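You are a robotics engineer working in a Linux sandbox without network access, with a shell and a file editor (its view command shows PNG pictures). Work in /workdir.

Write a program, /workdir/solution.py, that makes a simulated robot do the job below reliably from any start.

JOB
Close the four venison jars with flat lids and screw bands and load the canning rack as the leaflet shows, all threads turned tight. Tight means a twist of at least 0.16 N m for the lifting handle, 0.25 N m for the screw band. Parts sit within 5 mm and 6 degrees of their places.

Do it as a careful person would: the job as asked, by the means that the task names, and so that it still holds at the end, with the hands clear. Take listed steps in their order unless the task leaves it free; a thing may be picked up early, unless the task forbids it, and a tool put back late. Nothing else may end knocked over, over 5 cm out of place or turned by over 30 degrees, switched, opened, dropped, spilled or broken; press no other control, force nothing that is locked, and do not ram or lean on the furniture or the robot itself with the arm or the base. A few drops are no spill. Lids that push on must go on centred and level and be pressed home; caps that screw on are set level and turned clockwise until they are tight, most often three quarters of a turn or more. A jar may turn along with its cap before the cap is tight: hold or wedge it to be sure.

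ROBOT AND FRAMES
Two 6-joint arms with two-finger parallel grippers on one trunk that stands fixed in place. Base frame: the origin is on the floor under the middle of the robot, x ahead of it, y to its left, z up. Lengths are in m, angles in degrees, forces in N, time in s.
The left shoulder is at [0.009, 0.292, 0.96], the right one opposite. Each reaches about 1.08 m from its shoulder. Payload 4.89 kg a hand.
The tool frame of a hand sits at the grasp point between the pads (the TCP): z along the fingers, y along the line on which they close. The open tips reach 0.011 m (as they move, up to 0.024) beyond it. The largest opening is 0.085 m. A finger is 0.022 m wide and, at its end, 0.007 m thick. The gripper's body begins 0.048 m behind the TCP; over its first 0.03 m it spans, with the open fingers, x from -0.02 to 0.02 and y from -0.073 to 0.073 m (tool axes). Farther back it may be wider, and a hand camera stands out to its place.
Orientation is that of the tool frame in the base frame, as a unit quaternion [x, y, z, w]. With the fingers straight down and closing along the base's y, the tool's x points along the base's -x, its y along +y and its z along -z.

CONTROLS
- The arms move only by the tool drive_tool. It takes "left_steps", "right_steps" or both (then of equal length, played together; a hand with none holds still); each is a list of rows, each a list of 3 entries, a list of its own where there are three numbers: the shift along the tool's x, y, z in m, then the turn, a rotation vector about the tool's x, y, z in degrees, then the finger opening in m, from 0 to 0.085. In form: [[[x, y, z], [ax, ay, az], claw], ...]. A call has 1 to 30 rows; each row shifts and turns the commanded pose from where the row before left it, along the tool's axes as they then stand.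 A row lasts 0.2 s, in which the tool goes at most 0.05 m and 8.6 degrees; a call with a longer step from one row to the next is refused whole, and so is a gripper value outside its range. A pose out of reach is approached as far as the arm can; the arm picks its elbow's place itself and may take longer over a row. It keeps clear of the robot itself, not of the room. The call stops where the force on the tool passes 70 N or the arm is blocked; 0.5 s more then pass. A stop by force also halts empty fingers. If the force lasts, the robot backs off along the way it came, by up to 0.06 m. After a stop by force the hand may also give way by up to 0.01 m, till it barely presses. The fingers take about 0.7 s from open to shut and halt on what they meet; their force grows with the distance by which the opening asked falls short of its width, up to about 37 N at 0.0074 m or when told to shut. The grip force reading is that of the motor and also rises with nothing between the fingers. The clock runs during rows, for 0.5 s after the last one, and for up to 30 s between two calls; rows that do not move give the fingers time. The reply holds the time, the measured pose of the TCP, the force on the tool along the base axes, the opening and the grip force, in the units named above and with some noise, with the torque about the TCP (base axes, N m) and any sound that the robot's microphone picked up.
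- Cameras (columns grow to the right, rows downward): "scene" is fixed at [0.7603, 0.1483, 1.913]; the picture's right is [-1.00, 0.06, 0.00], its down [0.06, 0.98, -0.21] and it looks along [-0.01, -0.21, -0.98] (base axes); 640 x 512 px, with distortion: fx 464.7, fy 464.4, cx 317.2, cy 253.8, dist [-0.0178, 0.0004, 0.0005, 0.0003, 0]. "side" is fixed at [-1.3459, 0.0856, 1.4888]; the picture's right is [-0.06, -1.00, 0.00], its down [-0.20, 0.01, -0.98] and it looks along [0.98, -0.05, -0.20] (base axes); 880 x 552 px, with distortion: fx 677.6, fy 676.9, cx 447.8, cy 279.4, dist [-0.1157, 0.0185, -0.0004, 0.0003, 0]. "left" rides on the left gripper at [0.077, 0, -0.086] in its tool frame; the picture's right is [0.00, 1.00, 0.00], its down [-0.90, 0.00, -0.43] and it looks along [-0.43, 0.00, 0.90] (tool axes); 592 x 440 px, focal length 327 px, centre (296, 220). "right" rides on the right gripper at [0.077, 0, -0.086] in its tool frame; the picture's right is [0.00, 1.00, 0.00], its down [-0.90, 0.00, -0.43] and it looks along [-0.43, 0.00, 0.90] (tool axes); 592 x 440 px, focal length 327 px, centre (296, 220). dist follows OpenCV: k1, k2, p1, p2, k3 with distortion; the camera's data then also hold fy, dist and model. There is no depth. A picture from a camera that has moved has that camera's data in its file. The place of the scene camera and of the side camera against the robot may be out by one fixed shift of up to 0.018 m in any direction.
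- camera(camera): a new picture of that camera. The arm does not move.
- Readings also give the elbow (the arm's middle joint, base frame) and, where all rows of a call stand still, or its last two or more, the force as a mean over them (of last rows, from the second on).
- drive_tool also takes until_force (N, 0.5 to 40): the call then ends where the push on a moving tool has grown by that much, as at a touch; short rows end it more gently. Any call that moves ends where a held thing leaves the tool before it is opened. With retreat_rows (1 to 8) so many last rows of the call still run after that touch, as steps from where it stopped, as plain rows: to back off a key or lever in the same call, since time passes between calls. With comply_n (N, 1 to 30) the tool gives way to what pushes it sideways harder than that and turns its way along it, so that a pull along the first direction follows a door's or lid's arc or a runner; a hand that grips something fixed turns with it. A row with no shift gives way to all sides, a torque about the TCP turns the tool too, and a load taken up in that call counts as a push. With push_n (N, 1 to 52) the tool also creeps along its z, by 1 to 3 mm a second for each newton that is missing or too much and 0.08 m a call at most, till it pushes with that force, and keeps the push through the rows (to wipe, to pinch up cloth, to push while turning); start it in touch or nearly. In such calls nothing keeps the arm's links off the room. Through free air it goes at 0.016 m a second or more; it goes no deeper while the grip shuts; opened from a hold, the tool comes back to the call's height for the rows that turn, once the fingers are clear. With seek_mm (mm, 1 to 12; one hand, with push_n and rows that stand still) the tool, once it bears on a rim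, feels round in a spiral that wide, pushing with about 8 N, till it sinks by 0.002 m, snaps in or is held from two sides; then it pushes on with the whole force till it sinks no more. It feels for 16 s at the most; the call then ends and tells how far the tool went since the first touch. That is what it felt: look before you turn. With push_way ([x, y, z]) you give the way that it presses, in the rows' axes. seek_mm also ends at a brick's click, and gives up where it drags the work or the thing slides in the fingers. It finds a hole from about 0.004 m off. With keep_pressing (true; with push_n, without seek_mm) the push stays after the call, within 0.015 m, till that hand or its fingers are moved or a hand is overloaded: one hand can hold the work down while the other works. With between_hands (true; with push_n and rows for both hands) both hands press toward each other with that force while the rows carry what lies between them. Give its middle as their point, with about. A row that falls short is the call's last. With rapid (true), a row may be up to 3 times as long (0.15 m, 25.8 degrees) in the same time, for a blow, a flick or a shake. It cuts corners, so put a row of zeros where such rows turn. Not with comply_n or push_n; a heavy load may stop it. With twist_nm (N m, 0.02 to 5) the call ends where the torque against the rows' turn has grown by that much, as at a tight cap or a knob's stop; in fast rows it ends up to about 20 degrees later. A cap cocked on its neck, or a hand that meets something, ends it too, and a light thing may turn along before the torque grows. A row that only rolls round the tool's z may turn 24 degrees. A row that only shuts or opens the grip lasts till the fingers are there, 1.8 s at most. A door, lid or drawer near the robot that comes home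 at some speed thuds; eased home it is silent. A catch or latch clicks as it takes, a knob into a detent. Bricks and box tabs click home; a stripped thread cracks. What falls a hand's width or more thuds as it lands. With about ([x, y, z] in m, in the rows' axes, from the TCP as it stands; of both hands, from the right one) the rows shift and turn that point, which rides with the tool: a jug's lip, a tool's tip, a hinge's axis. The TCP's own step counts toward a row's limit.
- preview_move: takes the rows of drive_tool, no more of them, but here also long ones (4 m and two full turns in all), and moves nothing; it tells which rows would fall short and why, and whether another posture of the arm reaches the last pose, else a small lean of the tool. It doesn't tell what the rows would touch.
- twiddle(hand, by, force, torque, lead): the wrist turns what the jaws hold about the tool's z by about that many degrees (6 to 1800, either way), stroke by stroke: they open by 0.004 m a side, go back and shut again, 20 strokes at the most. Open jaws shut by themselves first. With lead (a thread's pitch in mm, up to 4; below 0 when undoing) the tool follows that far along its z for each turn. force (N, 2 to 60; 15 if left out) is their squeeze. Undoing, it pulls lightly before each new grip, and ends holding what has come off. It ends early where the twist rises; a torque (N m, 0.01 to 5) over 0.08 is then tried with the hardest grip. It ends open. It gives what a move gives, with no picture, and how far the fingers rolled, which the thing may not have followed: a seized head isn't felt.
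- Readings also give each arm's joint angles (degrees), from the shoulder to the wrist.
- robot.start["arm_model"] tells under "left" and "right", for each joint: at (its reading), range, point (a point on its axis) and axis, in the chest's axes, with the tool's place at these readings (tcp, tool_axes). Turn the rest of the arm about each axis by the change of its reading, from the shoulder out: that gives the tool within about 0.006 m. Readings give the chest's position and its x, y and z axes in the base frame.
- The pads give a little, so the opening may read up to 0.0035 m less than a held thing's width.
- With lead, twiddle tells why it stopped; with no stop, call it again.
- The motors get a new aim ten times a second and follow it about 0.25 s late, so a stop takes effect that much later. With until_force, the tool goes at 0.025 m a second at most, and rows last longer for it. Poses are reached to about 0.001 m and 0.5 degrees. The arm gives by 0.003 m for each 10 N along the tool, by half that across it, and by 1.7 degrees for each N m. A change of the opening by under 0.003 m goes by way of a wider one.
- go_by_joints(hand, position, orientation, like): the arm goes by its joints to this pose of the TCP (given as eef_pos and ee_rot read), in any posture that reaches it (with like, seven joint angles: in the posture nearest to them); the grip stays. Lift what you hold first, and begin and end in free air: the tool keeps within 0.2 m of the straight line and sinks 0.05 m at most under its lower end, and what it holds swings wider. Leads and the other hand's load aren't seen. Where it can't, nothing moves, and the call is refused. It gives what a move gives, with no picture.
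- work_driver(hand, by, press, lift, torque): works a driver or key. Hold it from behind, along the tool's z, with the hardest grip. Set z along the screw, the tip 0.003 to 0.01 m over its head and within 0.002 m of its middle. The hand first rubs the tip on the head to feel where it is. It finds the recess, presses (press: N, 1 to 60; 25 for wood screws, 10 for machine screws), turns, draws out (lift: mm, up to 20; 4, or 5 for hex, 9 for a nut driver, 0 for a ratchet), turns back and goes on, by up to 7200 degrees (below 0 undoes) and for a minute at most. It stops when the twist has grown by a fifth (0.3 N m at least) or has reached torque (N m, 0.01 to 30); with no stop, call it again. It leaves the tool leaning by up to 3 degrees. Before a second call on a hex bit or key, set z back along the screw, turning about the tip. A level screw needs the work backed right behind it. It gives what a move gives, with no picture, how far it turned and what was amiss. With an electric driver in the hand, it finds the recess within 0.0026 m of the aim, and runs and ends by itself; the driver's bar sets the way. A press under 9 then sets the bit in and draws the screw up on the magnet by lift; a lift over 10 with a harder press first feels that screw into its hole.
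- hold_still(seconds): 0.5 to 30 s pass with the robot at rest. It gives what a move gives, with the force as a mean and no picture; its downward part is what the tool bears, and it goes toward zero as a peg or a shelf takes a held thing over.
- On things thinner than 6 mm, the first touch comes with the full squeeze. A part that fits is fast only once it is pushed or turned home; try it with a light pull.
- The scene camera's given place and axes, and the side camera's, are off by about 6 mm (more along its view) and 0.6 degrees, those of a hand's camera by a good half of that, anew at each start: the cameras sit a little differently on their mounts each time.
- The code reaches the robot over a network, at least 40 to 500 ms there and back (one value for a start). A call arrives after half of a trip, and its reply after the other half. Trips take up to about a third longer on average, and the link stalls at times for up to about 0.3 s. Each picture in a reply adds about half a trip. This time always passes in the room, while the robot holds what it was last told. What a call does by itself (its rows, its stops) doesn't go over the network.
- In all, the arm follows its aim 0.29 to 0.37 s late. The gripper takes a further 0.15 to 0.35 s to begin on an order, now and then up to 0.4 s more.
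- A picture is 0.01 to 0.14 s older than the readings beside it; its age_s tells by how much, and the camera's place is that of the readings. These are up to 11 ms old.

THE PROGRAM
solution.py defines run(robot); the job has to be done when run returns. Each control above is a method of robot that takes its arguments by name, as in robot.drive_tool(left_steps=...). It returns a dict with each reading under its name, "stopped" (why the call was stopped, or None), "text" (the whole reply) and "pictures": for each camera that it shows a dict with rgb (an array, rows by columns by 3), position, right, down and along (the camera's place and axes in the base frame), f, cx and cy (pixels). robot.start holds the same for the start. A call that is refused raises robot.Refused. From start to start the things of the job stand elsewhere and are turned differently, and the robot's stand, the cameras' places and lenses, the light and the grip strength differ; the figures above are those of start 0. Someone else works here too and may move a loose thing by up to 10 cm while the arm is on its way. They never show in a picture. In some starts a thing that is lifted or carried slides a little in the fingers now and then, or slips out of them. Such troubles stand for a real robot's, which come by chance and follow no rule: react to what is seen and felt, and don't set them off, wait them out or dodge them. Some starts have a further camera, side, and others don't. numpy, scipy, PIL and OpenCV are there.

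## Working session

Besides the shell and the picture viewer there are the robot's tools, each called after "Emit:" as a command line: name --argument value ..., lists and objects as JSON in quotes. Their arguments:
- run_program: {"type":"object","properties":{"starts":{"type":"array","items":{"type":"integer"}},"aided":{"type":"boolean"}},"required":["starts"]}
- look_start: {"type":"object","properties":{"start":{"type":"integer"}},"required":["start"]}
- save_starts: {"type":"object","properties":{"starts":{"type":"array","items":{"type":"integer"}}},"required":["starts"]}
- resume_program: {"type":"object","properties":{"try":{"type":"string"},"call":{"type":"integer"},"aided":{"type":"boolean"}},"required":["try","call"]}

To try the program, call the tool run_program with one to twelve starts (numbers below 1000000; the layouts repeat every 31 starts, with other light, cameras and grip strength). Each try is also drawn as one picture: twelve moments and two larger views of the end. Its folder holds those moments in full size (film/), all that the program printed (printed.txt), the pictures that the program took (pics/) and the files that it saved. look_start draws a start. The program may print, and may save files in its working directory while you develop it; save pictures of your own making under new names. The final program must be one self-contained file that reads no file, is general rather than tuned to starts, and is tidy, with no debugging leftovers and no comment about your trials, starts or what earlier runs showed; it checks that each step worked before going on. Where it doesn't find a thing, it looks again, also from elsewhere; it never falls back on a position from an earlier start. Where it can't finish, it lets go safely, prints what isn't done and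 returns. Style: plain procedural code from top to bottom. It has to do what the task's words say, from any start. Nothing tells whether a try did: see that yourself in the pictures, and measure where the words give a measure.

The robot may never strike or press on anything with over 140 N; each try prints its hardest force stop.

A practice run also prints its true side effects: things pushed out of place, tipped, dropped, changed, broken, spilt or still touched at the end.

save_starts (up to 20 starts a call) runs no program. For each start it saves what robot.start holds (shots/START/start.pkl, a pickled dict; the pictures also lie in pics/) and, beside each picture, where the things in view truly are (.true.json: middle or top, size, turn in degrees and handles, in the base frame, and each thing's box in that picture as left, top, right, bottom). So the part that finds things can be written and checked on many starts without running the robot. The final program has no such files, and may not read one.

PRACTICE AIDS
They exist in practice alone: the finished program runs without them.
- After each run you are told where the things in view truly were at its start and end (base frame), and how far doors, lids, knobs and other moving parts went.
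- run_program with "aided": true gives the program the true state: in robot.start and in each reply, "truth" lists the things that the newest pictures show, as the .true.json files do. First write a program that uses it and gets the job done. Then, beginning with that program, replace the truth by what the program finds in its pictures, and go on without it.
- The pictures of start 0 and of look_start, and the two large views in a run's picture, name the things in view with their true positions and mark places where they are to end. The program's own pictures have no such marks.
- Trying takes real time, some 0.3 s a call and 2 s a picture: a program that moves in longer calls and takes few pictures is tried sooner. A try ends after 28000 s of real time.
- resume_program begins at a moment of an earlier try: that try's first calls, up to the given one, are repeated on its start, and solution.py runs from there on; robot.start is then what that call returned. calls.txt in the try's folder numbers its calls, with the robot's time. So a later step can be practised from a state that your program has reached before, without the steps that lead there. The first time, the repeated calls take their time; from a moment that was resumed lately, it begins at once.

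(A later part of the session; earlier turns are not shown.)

View /workdir/dev/m0.png

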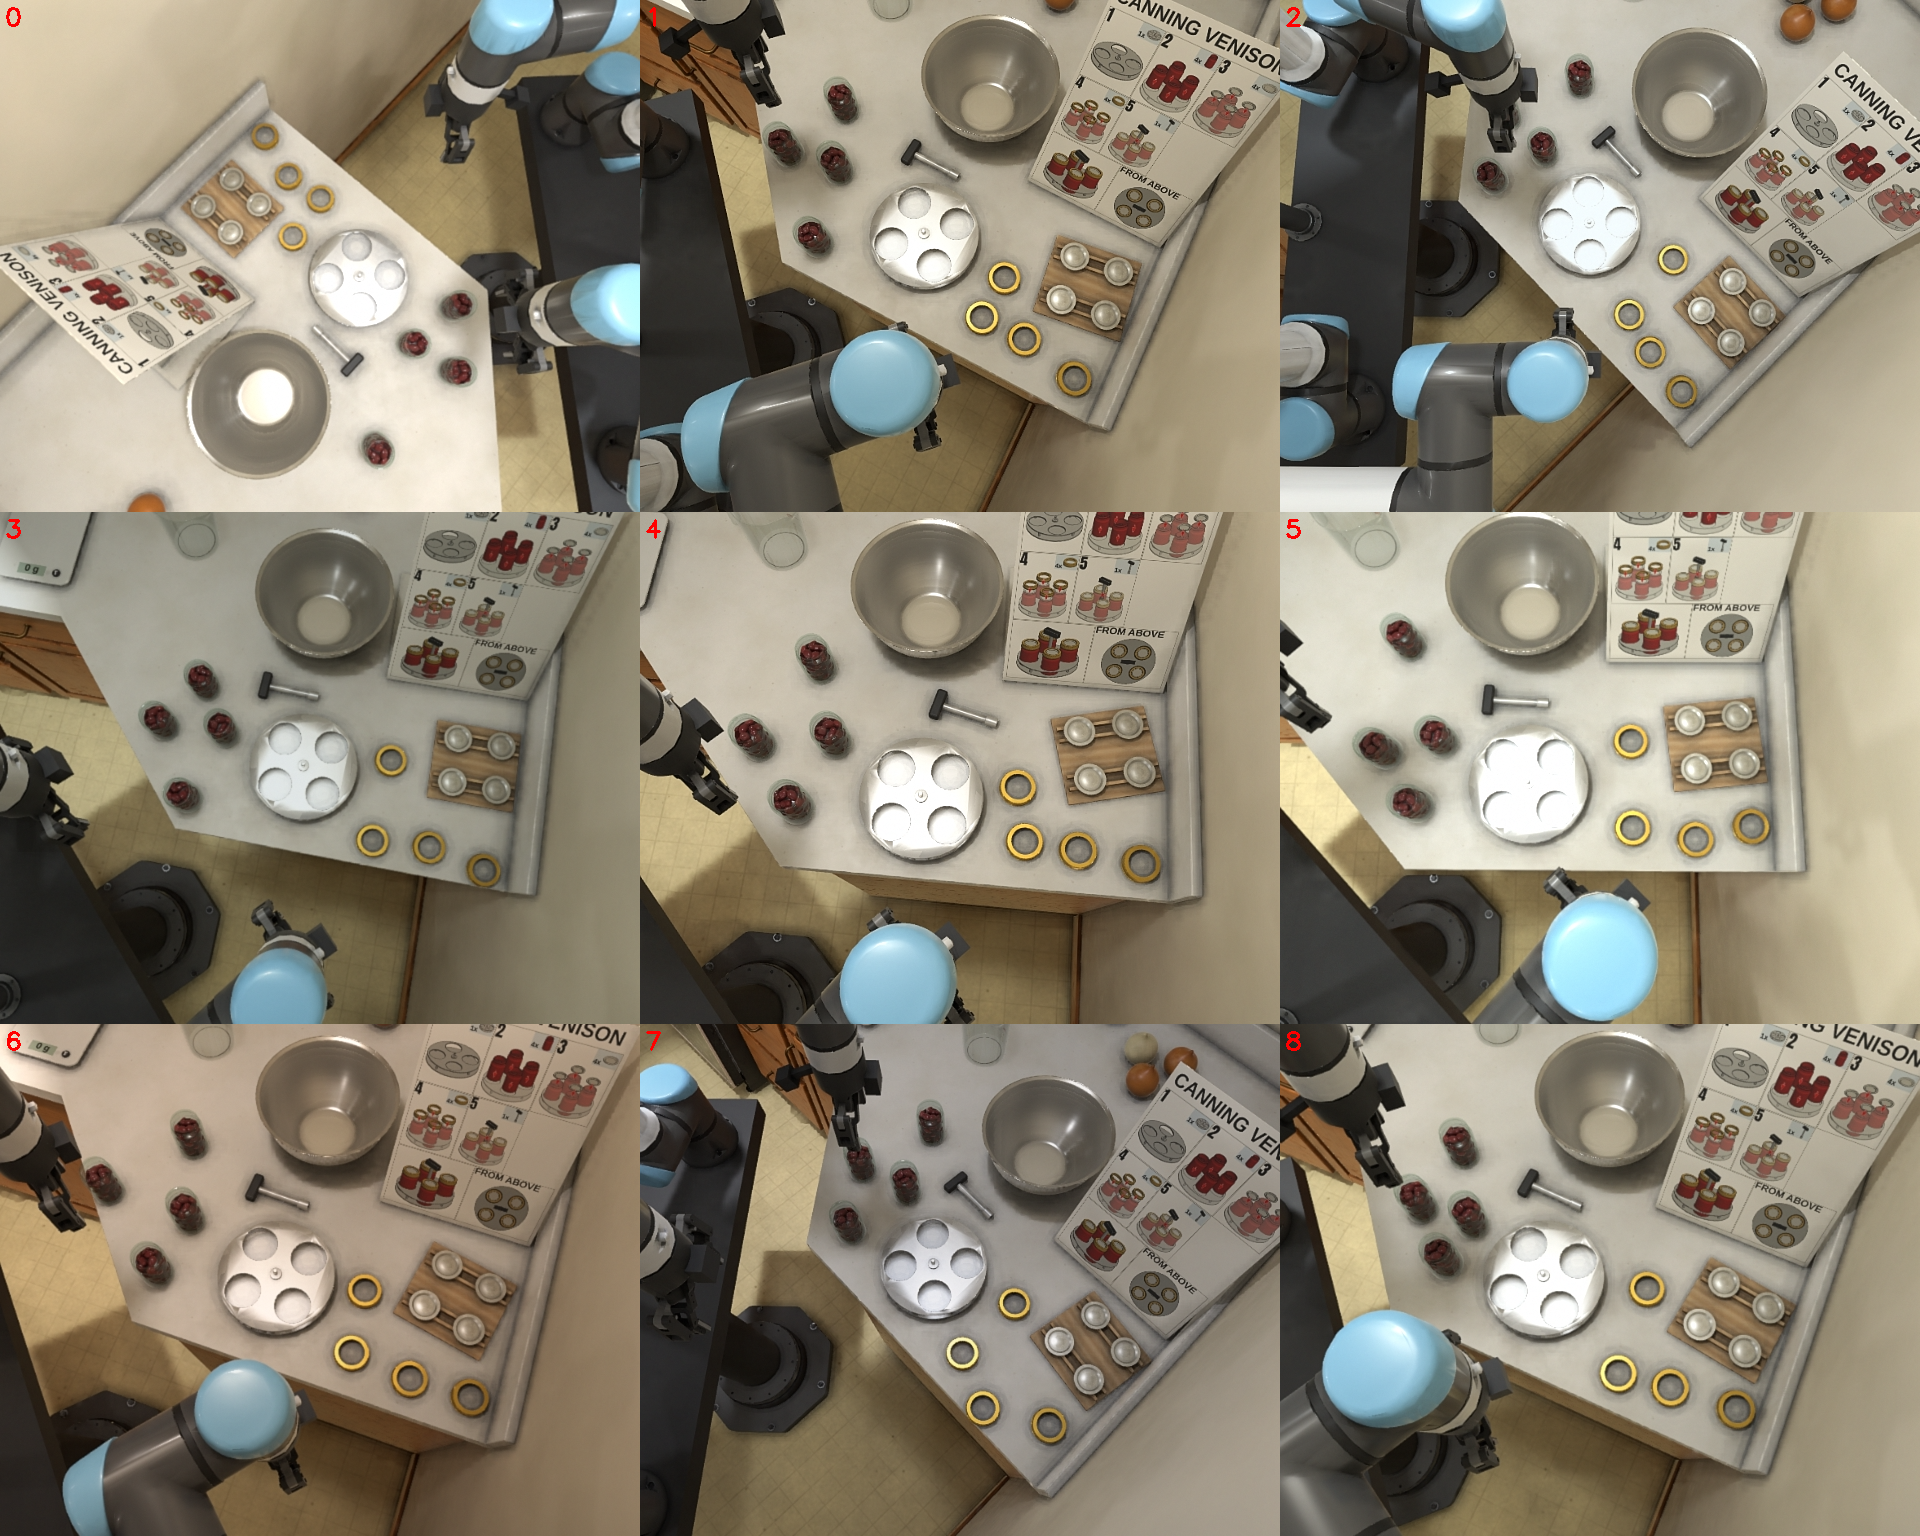

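View /workdir/dev/m3.png

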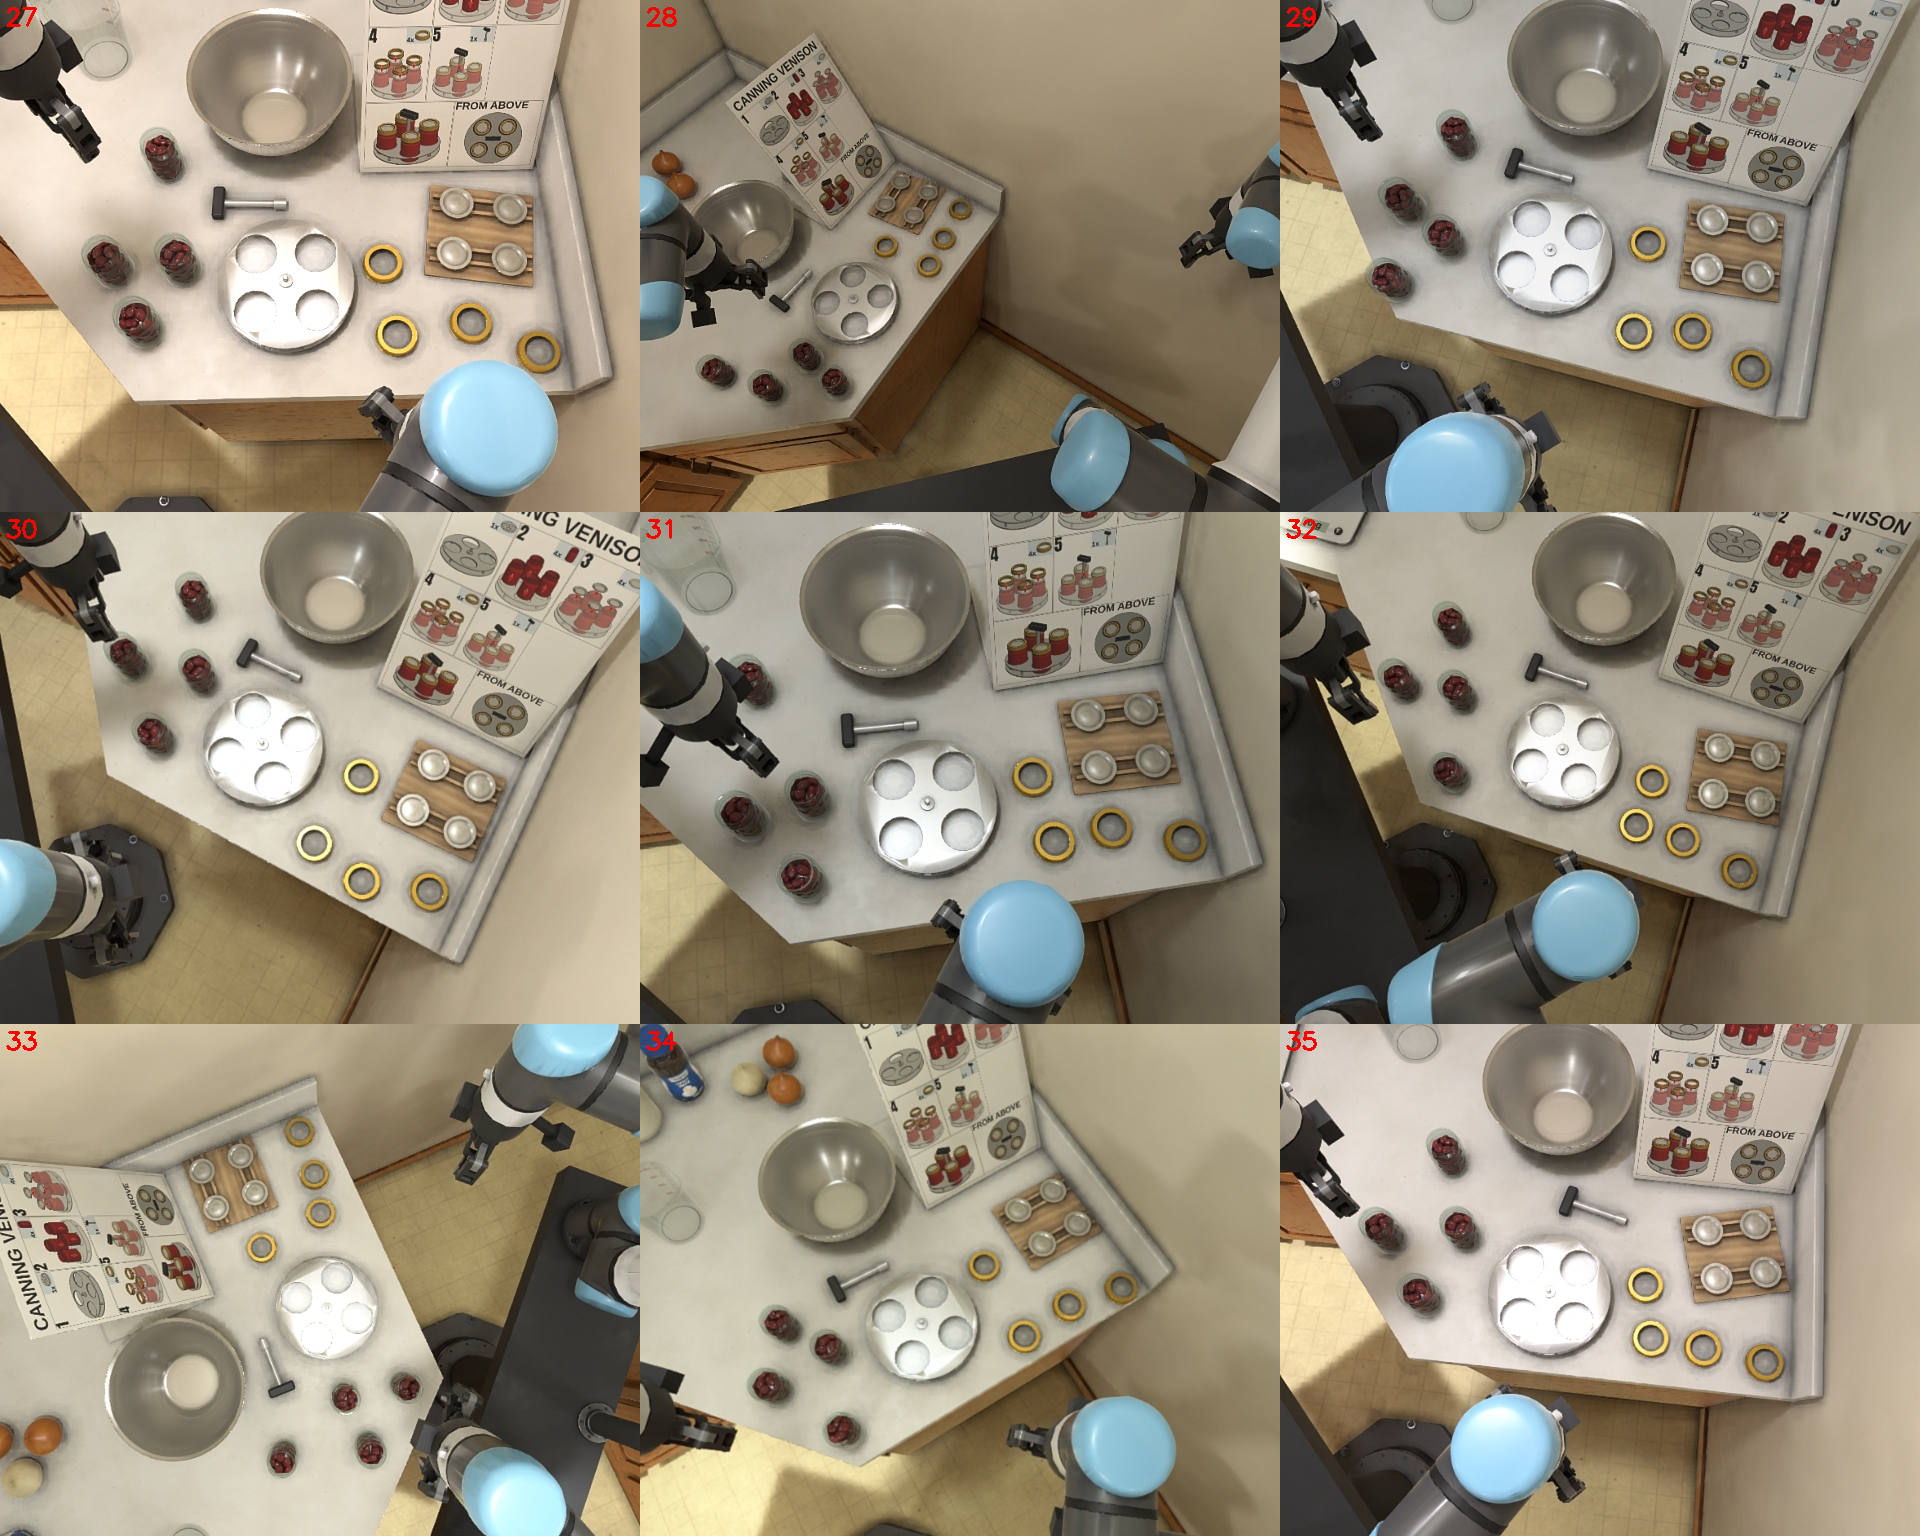

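```bash
cd /workdir; python3 -c "
import json
for i in range(40):
    T={}
    for c in ['scene','left','right','side']:
      for t in json.load(open(f'shots/{i}/pics/000_{c}.true.json'))['things']:
        T[(t['name'],tuple(t['centre']))]=t
    s=str(i)+' n=%d'%len(T)
    for n in ['canning rack','lifting handle','venison jar','flat lid','screw band']:
        s+=' |'+n.split()[-1][:4]
        for t in T.values():
            if t['name']==n: s+=' %d,%d'%(t['centre'][0]*1000,t['centre'][1]*1000)+('/%d'%t['yaw'] if n in('canning rack','lifting handle') else '')
    print(s)
    sz=set((t['name'],tuple(t['size']),tuple(t['foot_top_z'])) for t in T.values())
    if i==0: sz0=sz;print(sz)
    elif sz!=sz0: print('   ',sz-sz0)
"
```

```text
0 n=14 |rack 657,-8/-45 |hand 716,136/43 |jar 461,66 559,138 477,196 647,333 |lid 928,-121 987,-184 864,-182 924,-244 |band 728,-192 797,-249 847,-350 793,-108
{('screw band', (0.062, 0.062, 0.016), (0.914, 0.929)), ('flat lid', (0.054, 0.054, 0.005), (0.93, 0.935)), ('venison jar', (0.06, 0.06, 0.092), (0.914, 1.006)), ('canning rack', (0.208, 0.208, 0.049), (0.914, 0.963)), ('lifting handle', (0.056, 0.018, 0.12), (0.914, 0.932))}
1 n=14 |rack 586,-8/-45 |hand 645,136/43 |jar 386,44 462,177 374,247 507,306 |lid 847,-134 915,-187 793,-204 862,-257 |band 643,-191 705,-252 768,-346 707,-132
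2 n=16 |rack 585,-16/-42 |hand 645,136/43 |jar 488,137 383,74 406,213 559,290 |lid 878,-129 937,-192 814,-189 873,-252 |band 669,-200 712,-274 776,-351 758,-86
    {('ribbed draining board', (0.17, 0.16, 0.016), (0.914, 0.93)), ('steel mixing bowl', (0.26, 0.256, 0.125), (0.914, 1.039))}
3 n=14 |rack 686,23/-45 |hand 751,171/43 |jar 466,101 596,170 504,251 616,273 |lid 969,-102 1030,-162 907,-164 968,-225 |band 715,-169 797,-241 858,-334 836,-62
4 n=14 |rack 667,0/-43 |hand 824,74/31 |jar 495,127 614,179 510,261 679,311 |lid 953,-84 1026,-128 907,-159 980,-204 |band 752,-166 811,-234 876,-318 806,-89
5 n=14 |rack 564,-16/-44 |hand 652,114/42 |jar 397,96 506,152 420,208 585,333 |lid 849,-134 916,-188 794,-203 861,-257 |band 640,-197 704,-289 790,-341 748,-86
6 n=14 |rack 679,23/-43 |hand 751,171/43 |jar 490,129 581,200 464,326 646,347 |lid 964,-92 1012,-164 891,-140 938,-212 |band 738,-158 807,-242 884,-313 810,-69
7 n=15 |rack 643,47/-41 |hand 716,206/43 |jar 470,126 581,218 483,271 626,365 |lid 955,-47 1004,-117 884,-99 934,-169 |band 703,-123 742,-223 860,-250 802,-24
    {('steel mixing bowl', (0.26, 0.256, 0.125), (0.914, 1.039))}
8 n=14 |rack 577,55/-41 |hand 645,206/43 |jar 425,146 491,203 414,266 517,345 |lid 865,-64 917,-133 795,-118 847,-186 |band 637,-144 709,-196 796,-267 738,-25
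9 n=15 |rack 622,98/-45 |hand 681,242/43 |jar 474,164 535,245 477,364 391,249 |lid 898,-39 958,-100 835,-100 895,-162 |band 674,-92 726,-167 798,-228 783,-3
    {('steel mixing bowl', (0.26, 0.256, 0.125), (0.914, 1.039))}
10 n=15 |rack 633,107/-44 |hand 715,250/44 |jar 473,245 606,331 436,370 675,454 |lid 927,-8 985,-72 862,-67 920,-131 |band 695,-75 759,-148 852,-210 818,31
    {('steel mixing bowl', (0.26, 0.256, 0.125), (0.914, 1.039))}
11 n=15 |rack 644,52/-38 |hand 716,206/43 |jar 460,111 554,202 478,271 639,371 |lid 938,-57 994,-122 871,-115 927,-180 |band 734,-124 783,-188 847,-268 818,-33
    {('steel mixing bowl', (0.26, 0.256, 0.125), (0.914, 1.039))}
12 n=14 |rack 657,-8/-45 |hand 716,136/43 |jar 455,60 570,143 483,193 671,307 |lid 971,-95 1020,-165 899,-146 949,-216 |band 721,-195 817,-223 860,-318 795,-107
13 n=15 |rack 646,60/-41 |hand 716,206/43 |jar 459,119 562,210 490,277 660,360 |lid 914,-69 983,-120 861,-140 930,-191 |band 711,-151 796,-204 845,-283 859,19
    {('steel mixing bowl', (0.26, 0.256, 0.125), (0.914, 1.039))}
14 n=15 |rack 609,156/-46 |hand 681,312/43 |jar 429,255 545,323 435,402 559,484 |lid 865,52 936,4 816,-20 887,-69 |band 657,-28 742,-97 816,-165 738,59
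    {('steel mixing bowl', (0.26, 0.256, 0.125), (0.914, 1.039))}
15 n=14 |rack 612,17/-48 |hand 681,171/43 |jar 432,102 524,176 434,236 473,327 |lid 891,-61 955,-118 833,-127 897,-184 |band 687,-158 730,-242 838,-281 738,-82
16 n=14 |rack 640,56/-42 |hand 716,206/43 |jar 463,111 542,189 482,272 634,388 |lid 925,-53 977,-121 855,-107 908,-175 |band 697,-118 766,-211 841,-262 787,-24
17 n=14 |rack 616,-46/-48 |hand 681,101/43 |jar 420,9 498,71 455,173 651,289 |lid 886,-172 954,-225 832,-242 900,-295 |band 666,-247 739,-311 821,-372 754,-148
18 n=14 |rack 622,-43/-45 |hand 681,101/43 |jar 420,-12 462,105 413,200 531,253 |lid 876,-151 942,-207 820,-219 885,-274 |band 690,-236 749,-301 828,-371 737,-152
19 n=14 |rack 636,33/-44 |hand 721,167/43 |jar 479,143 572,205 472,285 610,329 |lid 922,-54 991,-106 869,-125 938,-176 |band 718,-114 762,-214 842,-289 792,-38
20 n=14 |rack 567,115/-49 |hand 659,255/46 |jar 407,192 472,294 399,498 539,476 |lid 876,33 937,-28 814,-29 874,-90 |band 625,-55 687,-141 782,-176 698,-5
21 n=16 |rack 622,98/-45 |hand 681,242/43 |jar 413,165 525,244 443,328 541,435 |lid 888,-46 947,-107 824,-107 884,-169 |band 658,-80 748,-177 819,-248 771,19
    {('ribbed draining board', (0.17, 0.16, 0.016), (0.914, 0.93)), ('steel mixing bowl', (0.26, 0.256, 0.125), (0.914, 1.039))}
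22 n=15 |rack 571,121/-46 |hand 637,272/44 |jar 397,197 501,279 395,359 588,432 |lid 889,31 951,-28 828,-33 891,-92 |band 630,-47 710,-122 801,-166 782,67
    {('steel mixing bowl', (0.26, 0.256, 0.125), (0.914, 1.039))}
23 n=16 |rack 526,9/-46 |hand 604,167/54 |jar 392,101 492,210 306,128 517,369 |lid 806,-106 873,-160 751,-174 818,-228 |band 609,-158 678,-251 742,-311 671,-70
    {('ribbed draining board', (0.17, 0.16, 0.016), (0.914, 0.93)), ('steel mixing bowl', (0.26, 0.256, 0.125), (0.914, 1.039))}
24 n=14 |rack 655,60/-44 |hand 716,207/43 |jar 451,129 540,179 489,271 662,386 |lid 931,-60 975,-133 855,-105 900,-179 |band 710,-100 772,-210 838,-269 785,-31
25 n=16 |rack 622,98/-45 |hand 681,242/43 |jar 411,176 501,227 415,326 599,433 |lid 889,-32 944,-97 822,-88 877,-154 |band 653,-97 703,-169 800,-228 741,-23
    {('ribbed draining board', (0.17, 0.16, 0.016), (0.914, 0.93)), ('steel mixing bowl', (0.26, 0.256, 0.125), (0.914, 1.039))}
26 n=14 |rack 655,50/-45 |hand 716,207/43 |jar 465,104 542,164 418,247 520,350 |lid 902,-64 963,-124 840,-128 902,-187 |band 713,-126 783,-193 842,-277 776,-60
27 n=15 |rack 622,99/-45 |hand 681,242/43 |jar 425,205 530,236 454,311 634,390 |lid 909,-3 960,-72 838,-56 890,-125 |band 680,-77 772,-145 808,-246 752,15
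    {('steel mixing bowl', (0.26, 0.256, 0.125), (0.914, 1.039))}
28 n=15 |rack 574,129/-49 |hand 645,277/43 |jar 378,188 451,246 397,334 454,444 |lid 849,16 918,-36 796,-54 864,-106 |band 640,-68 713,-120 796,-183 721,34
    {('steel mixing bowl', (0.26, 0.256, 0.125), (0.914, 1.039))}
29 n=15 |rack 657,-8/-45 |hand 716,136/43 |jar 407,77 516,97 483,191 618,253 |lid 925,-99 992,-153 870,-167 936,-222 |band 709,-193 793,-243 842,-343 809,-76
    {('steel mixing bowl', (0.26, 0.256, 0.125), (0.914, 1.039))}
30 n=15 |rack 657,63/-45 |hand 713,211/46 |jar 485,130 585,218 471,287 615,362 |lid 929,-56 992,-115 869,-120 932,-179 |band 693,-124 750,-208 852,-256 804,-37
    {('steel mixing bowl', (0.26, 0.256, 0.125), (0.914, 1.039))}
31 n=15 |rack 657,-8/-45 |hand 716,136/43 |jar 461,66 559,138 477,196 647,333 |lid 928,-121 987,-184 864,-182 924,-244 |band 728,-192 797,-249 847,-350 793,-108
    {('steel mixing bowl', (0.26, 0.256, 0.125), (0.914, 1.039))}
32 n=14 |rack 586,-8/-45 |hand 645,136/43 |jar 386,44 462,177 374,247 507,306 |lid 847,-134 915,-187 793,-204 862,-257 |band 643,-191 705,-252 768,-346 707,-132
33 n=14 |rack 585,-16/-42 |hand 645,136/43 |jar 488,137 383,74 406,213 559,290 |lid 878,-129 937,-192 814,-189 873,-252 |band 669,-200 712,-274 776,-351 758,-86
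34 n=14 |rack 686,23/-45 |hand 751,171/43 |jar 466,101 596,170 504,251 616,273 |lid 969,-102 1030,-162 907,-164 968,-225 |band 715,-169 797,-241 858,-334 836,-62
35 n=14 |rack 667,0/-43 |hand 824,74/31 |jar 495,127 614,179 510,261 679,311 |lid 953,-84 1026,-128 907,-159 980,-204 |band 752,-166 811,-234 876,-318 806,-89
36 n=16 |rack 564,-16/-44 |hand 652,114/42 |jar 397,96 506,152 420,208 585,332 |lid 849,-134 916,-188 794,-203 861,-257 |band 640,-198 704,-289 790,-342 748,-86
    {('ribbed draining board', (0.17, 0.16, 0.016), (0.914, 0.93)), ('steel mixing bowl', (0.26, 0.256, 0.125), (0.914, 1.039))}
37 n=14 |rack 679,23/-43 |hand 751,171/43 |jar 490,129 581,200 464,326 646,347 |lid 964,-92 1012,-164 891,-140 938,-212 |band 738,-158 807,-242 884,-313 810,-69
38 n=14 |rack 643,47/-41 |hand 716,206/43 |jar 470,126 581,218 483,271 626,365 |lid 955,-47 1004,-117 884,-99 934,-169 |band 703,-123 742,-223 860,-250 802,-24
39 n=15 |rack 577,55/-41 |hand 645,206/43 |jar 425,146 491,203 414,266 517,345 |lid 865,-64 917,-133 795,-118 847,-186 |band 637,-144 709,-196 796,-267 738,-25
    {('ribbed draining board', (0.17, 0.16, 0.016), (0.914, 0.93))}
```

```bash
cd /workdir; cat > dev/lib0.py <<'E'
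import numpy as np, cv2, pickle
from scipy.spatial.transform import Rotation as Rot
S = {}
def unit(v):
    v=np.asarray(v,float); return v/np.linalg.norm(v)
def down(yaw):
    return Rot.from_euler('z',yaw,degrees=True).as_matrix()@np.diag([-1.,1,-1])
def note(r):
    S['r']=r
    for t in r.get('truth',[]) or []: pass
    return r
def pose(h):
    r=S['r']; return np.array(r[h+'_eef_pos']), Rot.from_quat(r[h+'_ee_rot']).as_matrix()
def rows_to(p0,R0,p1,R1,w,step=0.045,turn=8.0,nmin=1):
    rv=Rot.from_matrix(R0.T@R1).as_rotvec()
    n=int(max(nmin,np.ceil(np.linalg.norm(p1-p0)/step),np.ceil(np.degrees(np.linalg.norm(rv))/turn)))
    out=[];R=R0
    for i in range(n):
        out.append([(R.T@(p1-p0)/n).tolist(),np.degrees(rv/n).tolist(),float(w)])
        R=R@Rot.from_rotvec(rv/n).as_matrix()
    return out
def move(robot,h,p,R=None,w=None,step=0.045,turn=8.0,**k):
    p0,R0=pose(h)
    if R is None: R=R0
    if w is None: w=S.get(h+'w',0.085)
    S[h+'w']=w
    rows=rows_to(p0,R0,np.array(p,float),R,w,step,turn)
    for i in range(0,len(rows),30):
        r=note(robot.drive_tool(**{h+'_steps':rows[i:i+30]},**k))
        if r['stopped']: print('STOP',r['stopped']); break
    return r
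CAMP=np.array([0.077,0,-0.086])
def look_pose(target,dist,az,el):
    """camera looks at target from dist, heading az (deg), el deg below horizontal"""
    a=np.array([np.cos(np.radians(az))*np.cos(np.radians(el)),np.sin(np.radians(az))*np.cos(np.radians(el)),-np.sin(np.radians(el))])
    y=np.array([-np.sin(np.radians(az)),np.cos(np.radians(az)),0])
    c,s=0.9032,0.4292
    d=np.cross(a,y)
    x=-s*a-c*d; z=c*a-s*d
    R=np.column_stack([x,y,z])
    return np.array(target)-dist*a-R@CAMP,R
N=[0]
def snap(robot,cam,name):
    r=note(robot.camera(camera=cam))
    p=r['pictures'][cam]
    pickle.dump({'pic':p,'truth':r.get('truth'),'pose':{h:pose(h) for h in('left','right')}},open(f'ex_{name}.pkl','wb'))
    cv2.imwrite(f'ex_{name}.png',p['rgb'][:,:,::-1])
    return p
E
cat dev/lib0.py > solution.py; cat >> solution.py <<'E'
def run(robot):
    note(robot.start)
    print(robot.start['truth'])
    p,R=look_pose([1.03,0.08,1.08],0.33,45,35)
    r=move(robot,'right',p,R); print(r['text'], r.keys())
    snap(robot,'right','leaf')
    p,R=look_pose([1.0,0.05,0.99],0.22,45,35)
    move(robot,'right',p+[0,0,0.03],R); snap(robot,'right','leaf2')
    p,R=look_pose([0.864,-0.182,0.932],0.19,0,64.6)
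    move(robot,'right',p+[0,0,0.1],R); move(robot,'right',p,R); snap(robot,'right','lid')
    p,R=look_pose([0.728,-0.192,0.922],0.17,0,64.6)
    move(robot,'right',p,R); snap(robot,'right','band')
    p,R=look_pose([0.657,-0.008,0.94],0.24,45,64.6)
    move(robot,'right',p,R); snap(robot,'right','rack')
    p,R=look_pose([0.657,-0.008,0.94],0.22,45,30)
    move(robot,'right',p+[0,0,0.0],R); snap(robot,'right','rack2')
    p,R=look_pose([0.85,-0.17,0.93],0.22,0,35)
    move(robot,'right',p+[0,0,0.0],R); snap(robot,'right','lid2')
    move(robot,'right',[0.5,-0.3,1.2],down(0))
    p,R=look_pose([0.477,0.196,1.0],0.19,0,64.6)
    move(robot,'left',p,R); snap(robot,'left','jar')
    p,R=look_pose([0.716,0.136,0.923],0.22,-45,64.6)
    move(robot,'left',p+[0,0,0.1],R); move(robot,'left',p+[0,0,0.03],R); snap(robot,'left','handle')
    p,R=look_pose([0.477,0.196,0.98],0.22,-20,30)
    move(robot,'left',p+[0,0,0.1],R); r=move(robot,'left',p,R); snap(robot,'left','jar2')
    print(r['text'])
    snap(robot,'scene','scene')
E
```

```text
(no output)
```

Emit:
run_program --starts '[0]' --aided true

```text
start 0: the program crashed; ended at 3 s after 2 calls; force stops 0; side effects: none; picture: runs/003_start0/film.png
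truly, at the start (base frame, m): canning rack middle [0.657, -0.008, 0.938], turned -45.0 degrees; venison jar middle [0.461, 0.066, 0.96], turned -23.0 degrees; flat lid middle [0.928, -0.121, 0.932], turned -46.0 degrees; venison jar middle [0.559, 0.138, 0.96], turned 38.0 degrees; flat lid middle [0.987, -0.184, 0.932], turned -46.0 degrees; venison jar middle [0.477, 0.196, 0.96], turned 92.0 degrees; flat lid middle [0.864, -0.182, 0.932], turned -46.0 degrees; venison jar middle [0.647, 0.333, 0.96], turned 147.0 degrees; flat lid middle [0.924, -0.244, 0.932], turned -46.0 degrees; lifting handle middle [0.716, 0.136, 0.923], turned 43.0 degrees; screw band middle [0.728, -0.192, 0.922], turned -57.0 degrees; screw band middle [0.797, -0.249, 0.922], turned 132.0 degrees; screw band middle [0.847, -0.35, 0.922], turned -29.0 degrees; screw band middle [0.793, -0.108, 0.922], turned -28.0 degrees
truly, at the end (base frame, m): canning rack middle [0.657, -0.008, 0.938], turned -45.0 degrees; venison jar middle [0.461, 0.066, 0.96], turned -23.0 degrees; flat lid middle [0.928, -0.121, 0.932], turned -46.0 degrees; venison jar middle [0.559, 0.138, 0.96], turned 38.0 degrees; flat lid middle [0.987, -0.184, 0.932], turned -46.0 degrees; venison jar middle [0.477, 0.196, 0.96], turned 92.0 degrees; flat lid middle [0.864, -0.182, 0.932], turned -46.0 degrees; venison jar middle [0.647, 0.333, 0.96], turned 147.0 degrees; flat lid middle [0.924, -0.244, 0.932], turned -46.0 degrees; lifting handle middle [0.716, 0.136, 0.923], turned 43.0 degrees; screw band middle [0.728, -0.192, 0.922], turned -57.0 degrees; screw band middle [0.797, -0.249, 0.922], turned 132.0 degrees; screw band middle [0.847, -0.35, 0.922], turned -29.0 degrees; screw band middle [0.793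, -0.108, 0.922], turned -28.0 degrees; leaflet middle [1.068, 0.018, 1.09], turned -43.0 degrees; ribbed draining board middle [0.926, -0.183, 0.922], turned -46.0 degrees
 0.929]}, {'name': 'screw band', 'centre': [0.847, -0.35, 0.922], 'size': [0.062, 0.062, 0.016], 'yaw': -29.0, 'tilt': 0, 'foot_top_z': [0.914, 0.929]}, {'name': 'screw band', 'centre': [0.793, -0.108, 0.922], 'size': [0.062, 0.062, 0.016], 'yaw': -28.0, 'tilt': 0, 'foot_top_z': [0.914, 0.929]}]
t: 2.8
left_eef_pos: [0.4595, 0.1175, 1.1972]
left_ee_rot: [0.0, 1.0, 0.0, 0.0]
left_wrist_force: [0.1, 0.1, 0.2]
left_moment: [0.04, -0.03, -0.01]
left_grip_width: 0.0852
left_gripper_force: 0.0
left_joint angles: [21.6, -0.7, 0.0, 82.8, 82.1, 90.0, 21.6]
left_elbow: [0.0522, 0.4184, 1.3852]
right_eef_pos: [0.8705, -0.0531, 1.2286]
right_ee_rot: [-0.329, 0.916, 0.088, 0.212]
right_wrist_force: [0.2, -0.1, 0.1]
right_moment: [0.0, 0.01, 0.0]
right_grip_width: 0.0851
right_gripper_force: 0.1
right_joint angles: [12.1, 54.6, 0.0, 4.8, 82.8, 77.1, -24.7]
right_elbow: [0.3981, -0.3401, 1.2049]
right hand out of reach, approached as far as the arm can: row 9 (row 9: joint 3 at its end (1 is at the shoulder); short by 0.006 m and 1.0 degrees)
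right joints allow a turn about the tool's z of: [200.0, -150.0]
chest position: [0.0002, 0.0001, 0.9601]
chest axes: [[1.0, 0.0001, 0.0], [-0.0001, 1.0, 0.0001], [0.0, -0.0001, 1.0]] dict_keys(['stopped', 'text', 't', 'left_eef_pos', 'left_ee_rot', 'left_wrist_force', 'left_moment', 'left_grip_width', 'left_gripper_force', 'left_joint angles', 'left_elbow', 'right_eef_pos', 'right_ee_rot', 'right_wrist_force', 'right_moment', 'right_grip_width', 'right_gripper_force', 'right_joint angles', 'right_elbow', 'right hand out of reach, approached as far as the arm can', "right joints allow a turn about the tool's z of", 'chest position', 'chest axes', 'truth', 'pictures'])
Traceback (most recent call last):
  File "solution.py", line 54, in run
    snap(robot,'right','leaf')
    ~~~~^^^^^^^^^^^^^^^^^^^^^^
  File "solution.py", line 46, in snap
    pickle.dump({'pic':p,'truth':r.get('truth'),'pose':{h:pose(h) for h in('left','right')}},open(f'ex_{name}.pkl','wb'))
                                                          ~~~~^^^
  File "solution.py", line 13, in pose
    r=S['r']; return np.array(r[h+'_eef_pos']), Rot.from_quat(r[h+'_ee_rot']).as_matrix()
                              ~^^^^^^^^^^^^^^
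KeyError: 'left_eef_pos'
```

```bash
cd /workdir; sed -i 's/    r=note(robot.camera(camera=cam))/    r=robot.camera(camera=cam)/' dev/lib0.py solution.py; sed -i "s/    print(robot.start\['truth'\])//; s/look_pose(\[1.03,0.08,1.08\],0.33,45,35)/look_pose([1.068,0.018,1.09],0.36,47,20)/; s/look_pose(\[1.0,0.05,0.99\],0.22,45,35)/look_pose([1.03,-0.02,1.0],0.22,47,30)/" solution.py; ls -R runs/003_start0; cat runs/003_start0/calls.txt
```

```text
runs/003_start0:
calls.txt
film
film.png
pics
printed.txt
solution.py

runs/003_start0/film:
00_0s.png
01_0s.png
02_0s.png
03_0s.png
04_0s.png
05_0s.png
06_3s.png
07_3s.png
08_3s.png
09_3s.png
10_3s.png
11_3s.png

runs/003_start0/pics:
000_left.json
000_left.png
000_right.json
000_right.png
000_scene.json
000_scene.png
000_side.json
000_side.png
002_right.json
002_right.png
1 2.8 s drive_tool
2 2.9 s camera
```

Emit:
run_program --starts '[0]' --aided true

```text
start 0: the program ran to its end; ended at 28 s after 25 calls; force stops 0; side effects: none; picture: runs/004_start0/film.png
truly, at the start (base frame, m): canning rack middle [0.657, -0.008, 0.938], turned -45.0 degrees; venison jar middle [0.461, 0.066, 0.96], turned -23.0 degrees; flat lid middle [0.928, -0.121, 0.932], turned -46.0 degrees; venison jar middle [0.559, 0.138, 0.96], turned 38.0 degrees; flat lid middle [0.987, -0.184, 0.932], turned -46.0 degrees; venison jar middle [0.477, 0.196, 0.96], turned 92.0 degrees; flat lid middle [0.864, -0.182, 0.932], turned -46.0 degrees; venison jar middle [0.647, 0.333, 0.96], turned 147.0 degrees; flat lid middle [0.924, -0.244, 0.932], turned -46.0 degrees; lifting handle middle [0.716, 0.136, 0.923], turned 43.0 degrees; screw band middle [0.728, -0.192, 0.922], turned -57.0 degrees; screw band middle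 [0.797, -0.249, 0.922], turned 132.0 degrees; screw band middle [0.847, -0.35, 0.922], turned -29.0 degrees; screw band middle [0.793, -0.108, 0.922], turned -28.0 degrees
truly, at the end (base frame, m): canning rack middle [0.657, -0.008, 0.938], turned -45.0 degrees; venison jar middle [0.461, 0.066, 0.96], turned -23.0 degrees; flat lid middle [0.928, -0.121, 0.932], turned -46.0 degrees; venison jar middle [0.559, 0.138, 0.96], turned 38.0 degrees; flat lid middle [0.987, -0.184, 0.932], turned -46.0 degrees; venison jar middle [0.477, 0.196, 0.96], turned 92.0 degrees; flat lid middle [0.864, -0.182, 0.932], turned -46.0 degrees; venison jar middle [0.647, 0.333, 0.96], turned 147.0 degrees; flat lid middle [0.924, -0.244, 0.932], turned -46.0 degrees; lifting handle middle [0.716, 0.136, 0.923], turned 43.0 degrees; screw band middle [0.728, -0.192, 0.922], turned -57.0 degrees; screw band middle [0.797, -0.249, 0.922], turned 132.0 degrees; screw band middle [0.847, -0.35, 0.922], turned -29.0 degrees; screw band middle [0.793, -0.108, 0.922], turned -28.0 degrees
t: 2.8
left_eef_pos: [0.4594, 0.1173, 1.1973]
left_ee_rot: [0.0, 1.0, 0.0, 0.0]
left_wrist_force: [0.1, 0.1, 0.2]
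left_moment: [0.04, -0.03, -0.01]
left_grip_width: 0.0852
left_gripper_force: 0.0
left_joint angles: [21.6, -0.7, 0.0, 82.8, 82.0, 90.0, 21.6]
left_elbow: [0.0525, 0.4141, 1.3827]
right_eef_pos: [0.9157, -0.1456, 1.2078]
right_ee_rot: [-0.369, 0.849, 0.151, 0.347]
right_wrist_force: [-0.5, -0.2, -0.6]
right_moment: [-0.01, 0.0, 0.01]
right_grip_width: 0.0851
right_gripper_force: 0.0
right_joint angles: [1.3, 39.5, 0.0, 45.3, 119.3, 59.9, -36.2]
right_elbow: [0.3298, -0.4079, 1.2896]
right joints allow a turn about the tool's z of: [210.0, -140.0]
chest position: [0.0001, 0.0001, 0.9601]
chest axes: [[1.0, 0.0, 0.0], [0.0, 1.0, 0.0], [0.0, 0.0, 1.0]] dict_keys(['stopped', 'text', 't', 'left_eef_pos', 'left_ee_rot', 'left_wrist_force', 'left_moment', 'left_grip_width', 'left_gripper_force', 'left_joint angles', 'left_elbow', 'right_eef_pos', 'right_ee_rot', 'right_wrist_force', 'right_moment', 'right_grip_width', 'right_gripper_force', 'right_joint angles', 'right_elbow', "right joints allow a turn about the tool's z of", 'chest position', 'chest axes', 'truth', 'pictures'])
t: 27.6
left_eef_pos: [0.4033, 0.2227, 1.0644]
left_ee_rot: [0.165, 0.941, -0.051, 0.291]
left_wrist_force: [0.4, -0.7, -0.7]
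left_moment: [0.02, 0.01, -0.01]
left_grip_width: 0.0852
left_gripper_force: 0.0
left_joint angles: [4.3, -33.7, 0.0, 139.2, 138.9, 81.2, -12.9]
left_elbow: [-0.1754, 0.4341, 1.3132]
right_eef_pos: [0.4986, -0.2977, 1.2]
right_ee_rot: [-0.003, 1.0, 0.0, 0.002]
right_wrist_force: [-0.9, 0.3, 0.2]
right_moment: [0.0, -0.03, 0.01]
right_grip_width: 0.0851
right_gripper_force: 0.0
right_joint angles: [-1.5, -7.2, 0.0, 88.3, 81.4, 90.0, -1.8]
right_elbow: [0.0052, -0.4114, 1.3827]
left joints allow a turn about the tool's z of: [160.0, -180.0]
chest position: [0.0001, 0.0001, 0.9601]
chest axes: [[1.0, 0.0, 0.0], [0.0, 1.0, 0.0], [0.0, 0.0, 1.0]]
```

```bash
cd /workdir; ls runs/004_start0; cat > dev/mm.py <<'E'
import sys,cv2,numpy as np
# mm.py out ncol scale files...
out,nc,sc=sys.argv[1],int(sys.argv[2]),float(sys.argv[3])
ims=[]
for f in sys.argv[4:]:
    im=cv2.imread(f); im=cv2.resize(im,None,fx=sc,fy=sc,interpolation=cv2.INTER_CUBIC if sc>1 else cv2.INTER_AREA)
    cv2.putText(im,'/'.join(f.split('/')[-3:]).replace('pics/',''),(3,14),0,0.45,(0,255,255),1); ims.append(im)
H=max(i.shape[0] for i in ims);W=max(i.shape[1] for i in ims)
ims=[cv2.copyMakeBorder(i,0,H-i.shape[0],0,W-i.shape[1],0) for i in ims]
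while len(ims)%nc: ims.append(ims[0]*0)
cv2.imwrite(out,np.vstack([np.hstack(ims[i:i+nc]) for i in range(0,len(ims),nc)]))
E
D=runs/004_start0; python3 dev/mm.py dev/a.png 2 1.6 $D/ex_leaf.png $D/ex_leaf2.png $D/ex_lid.png $D/ex_lid2.png;  python3 dev/mm.py dev/b.png 2 1.6 $D/ex_band.png $D/ex_rack.png $D/ex_rack2.png $D/ex_handle.png $D/ex_jar.png $D/ex_jar2.png
```

```text
calls.txt
ex_band.pkl
ex_band.png
ex_handle.pkl
ex_handle.png
ex_jar.pkl
ex_jar.png
ex_jar2.pkl
ex_jar2.png
ex_leaf.pkl
ex_leaf.png
ex_leaf2.pkl
ex_leaf2.png
ex_lid.pkl
ex_lid.png
ex_lid2.pkl
ex_lid2.png
ex_rack.pkl
ex_rack.png
ex_rack2.pkl
ex_rack2.png
ex_scene.pkl
ex_scene.png
film
film.png
pics
printed.txt
solution.py
```

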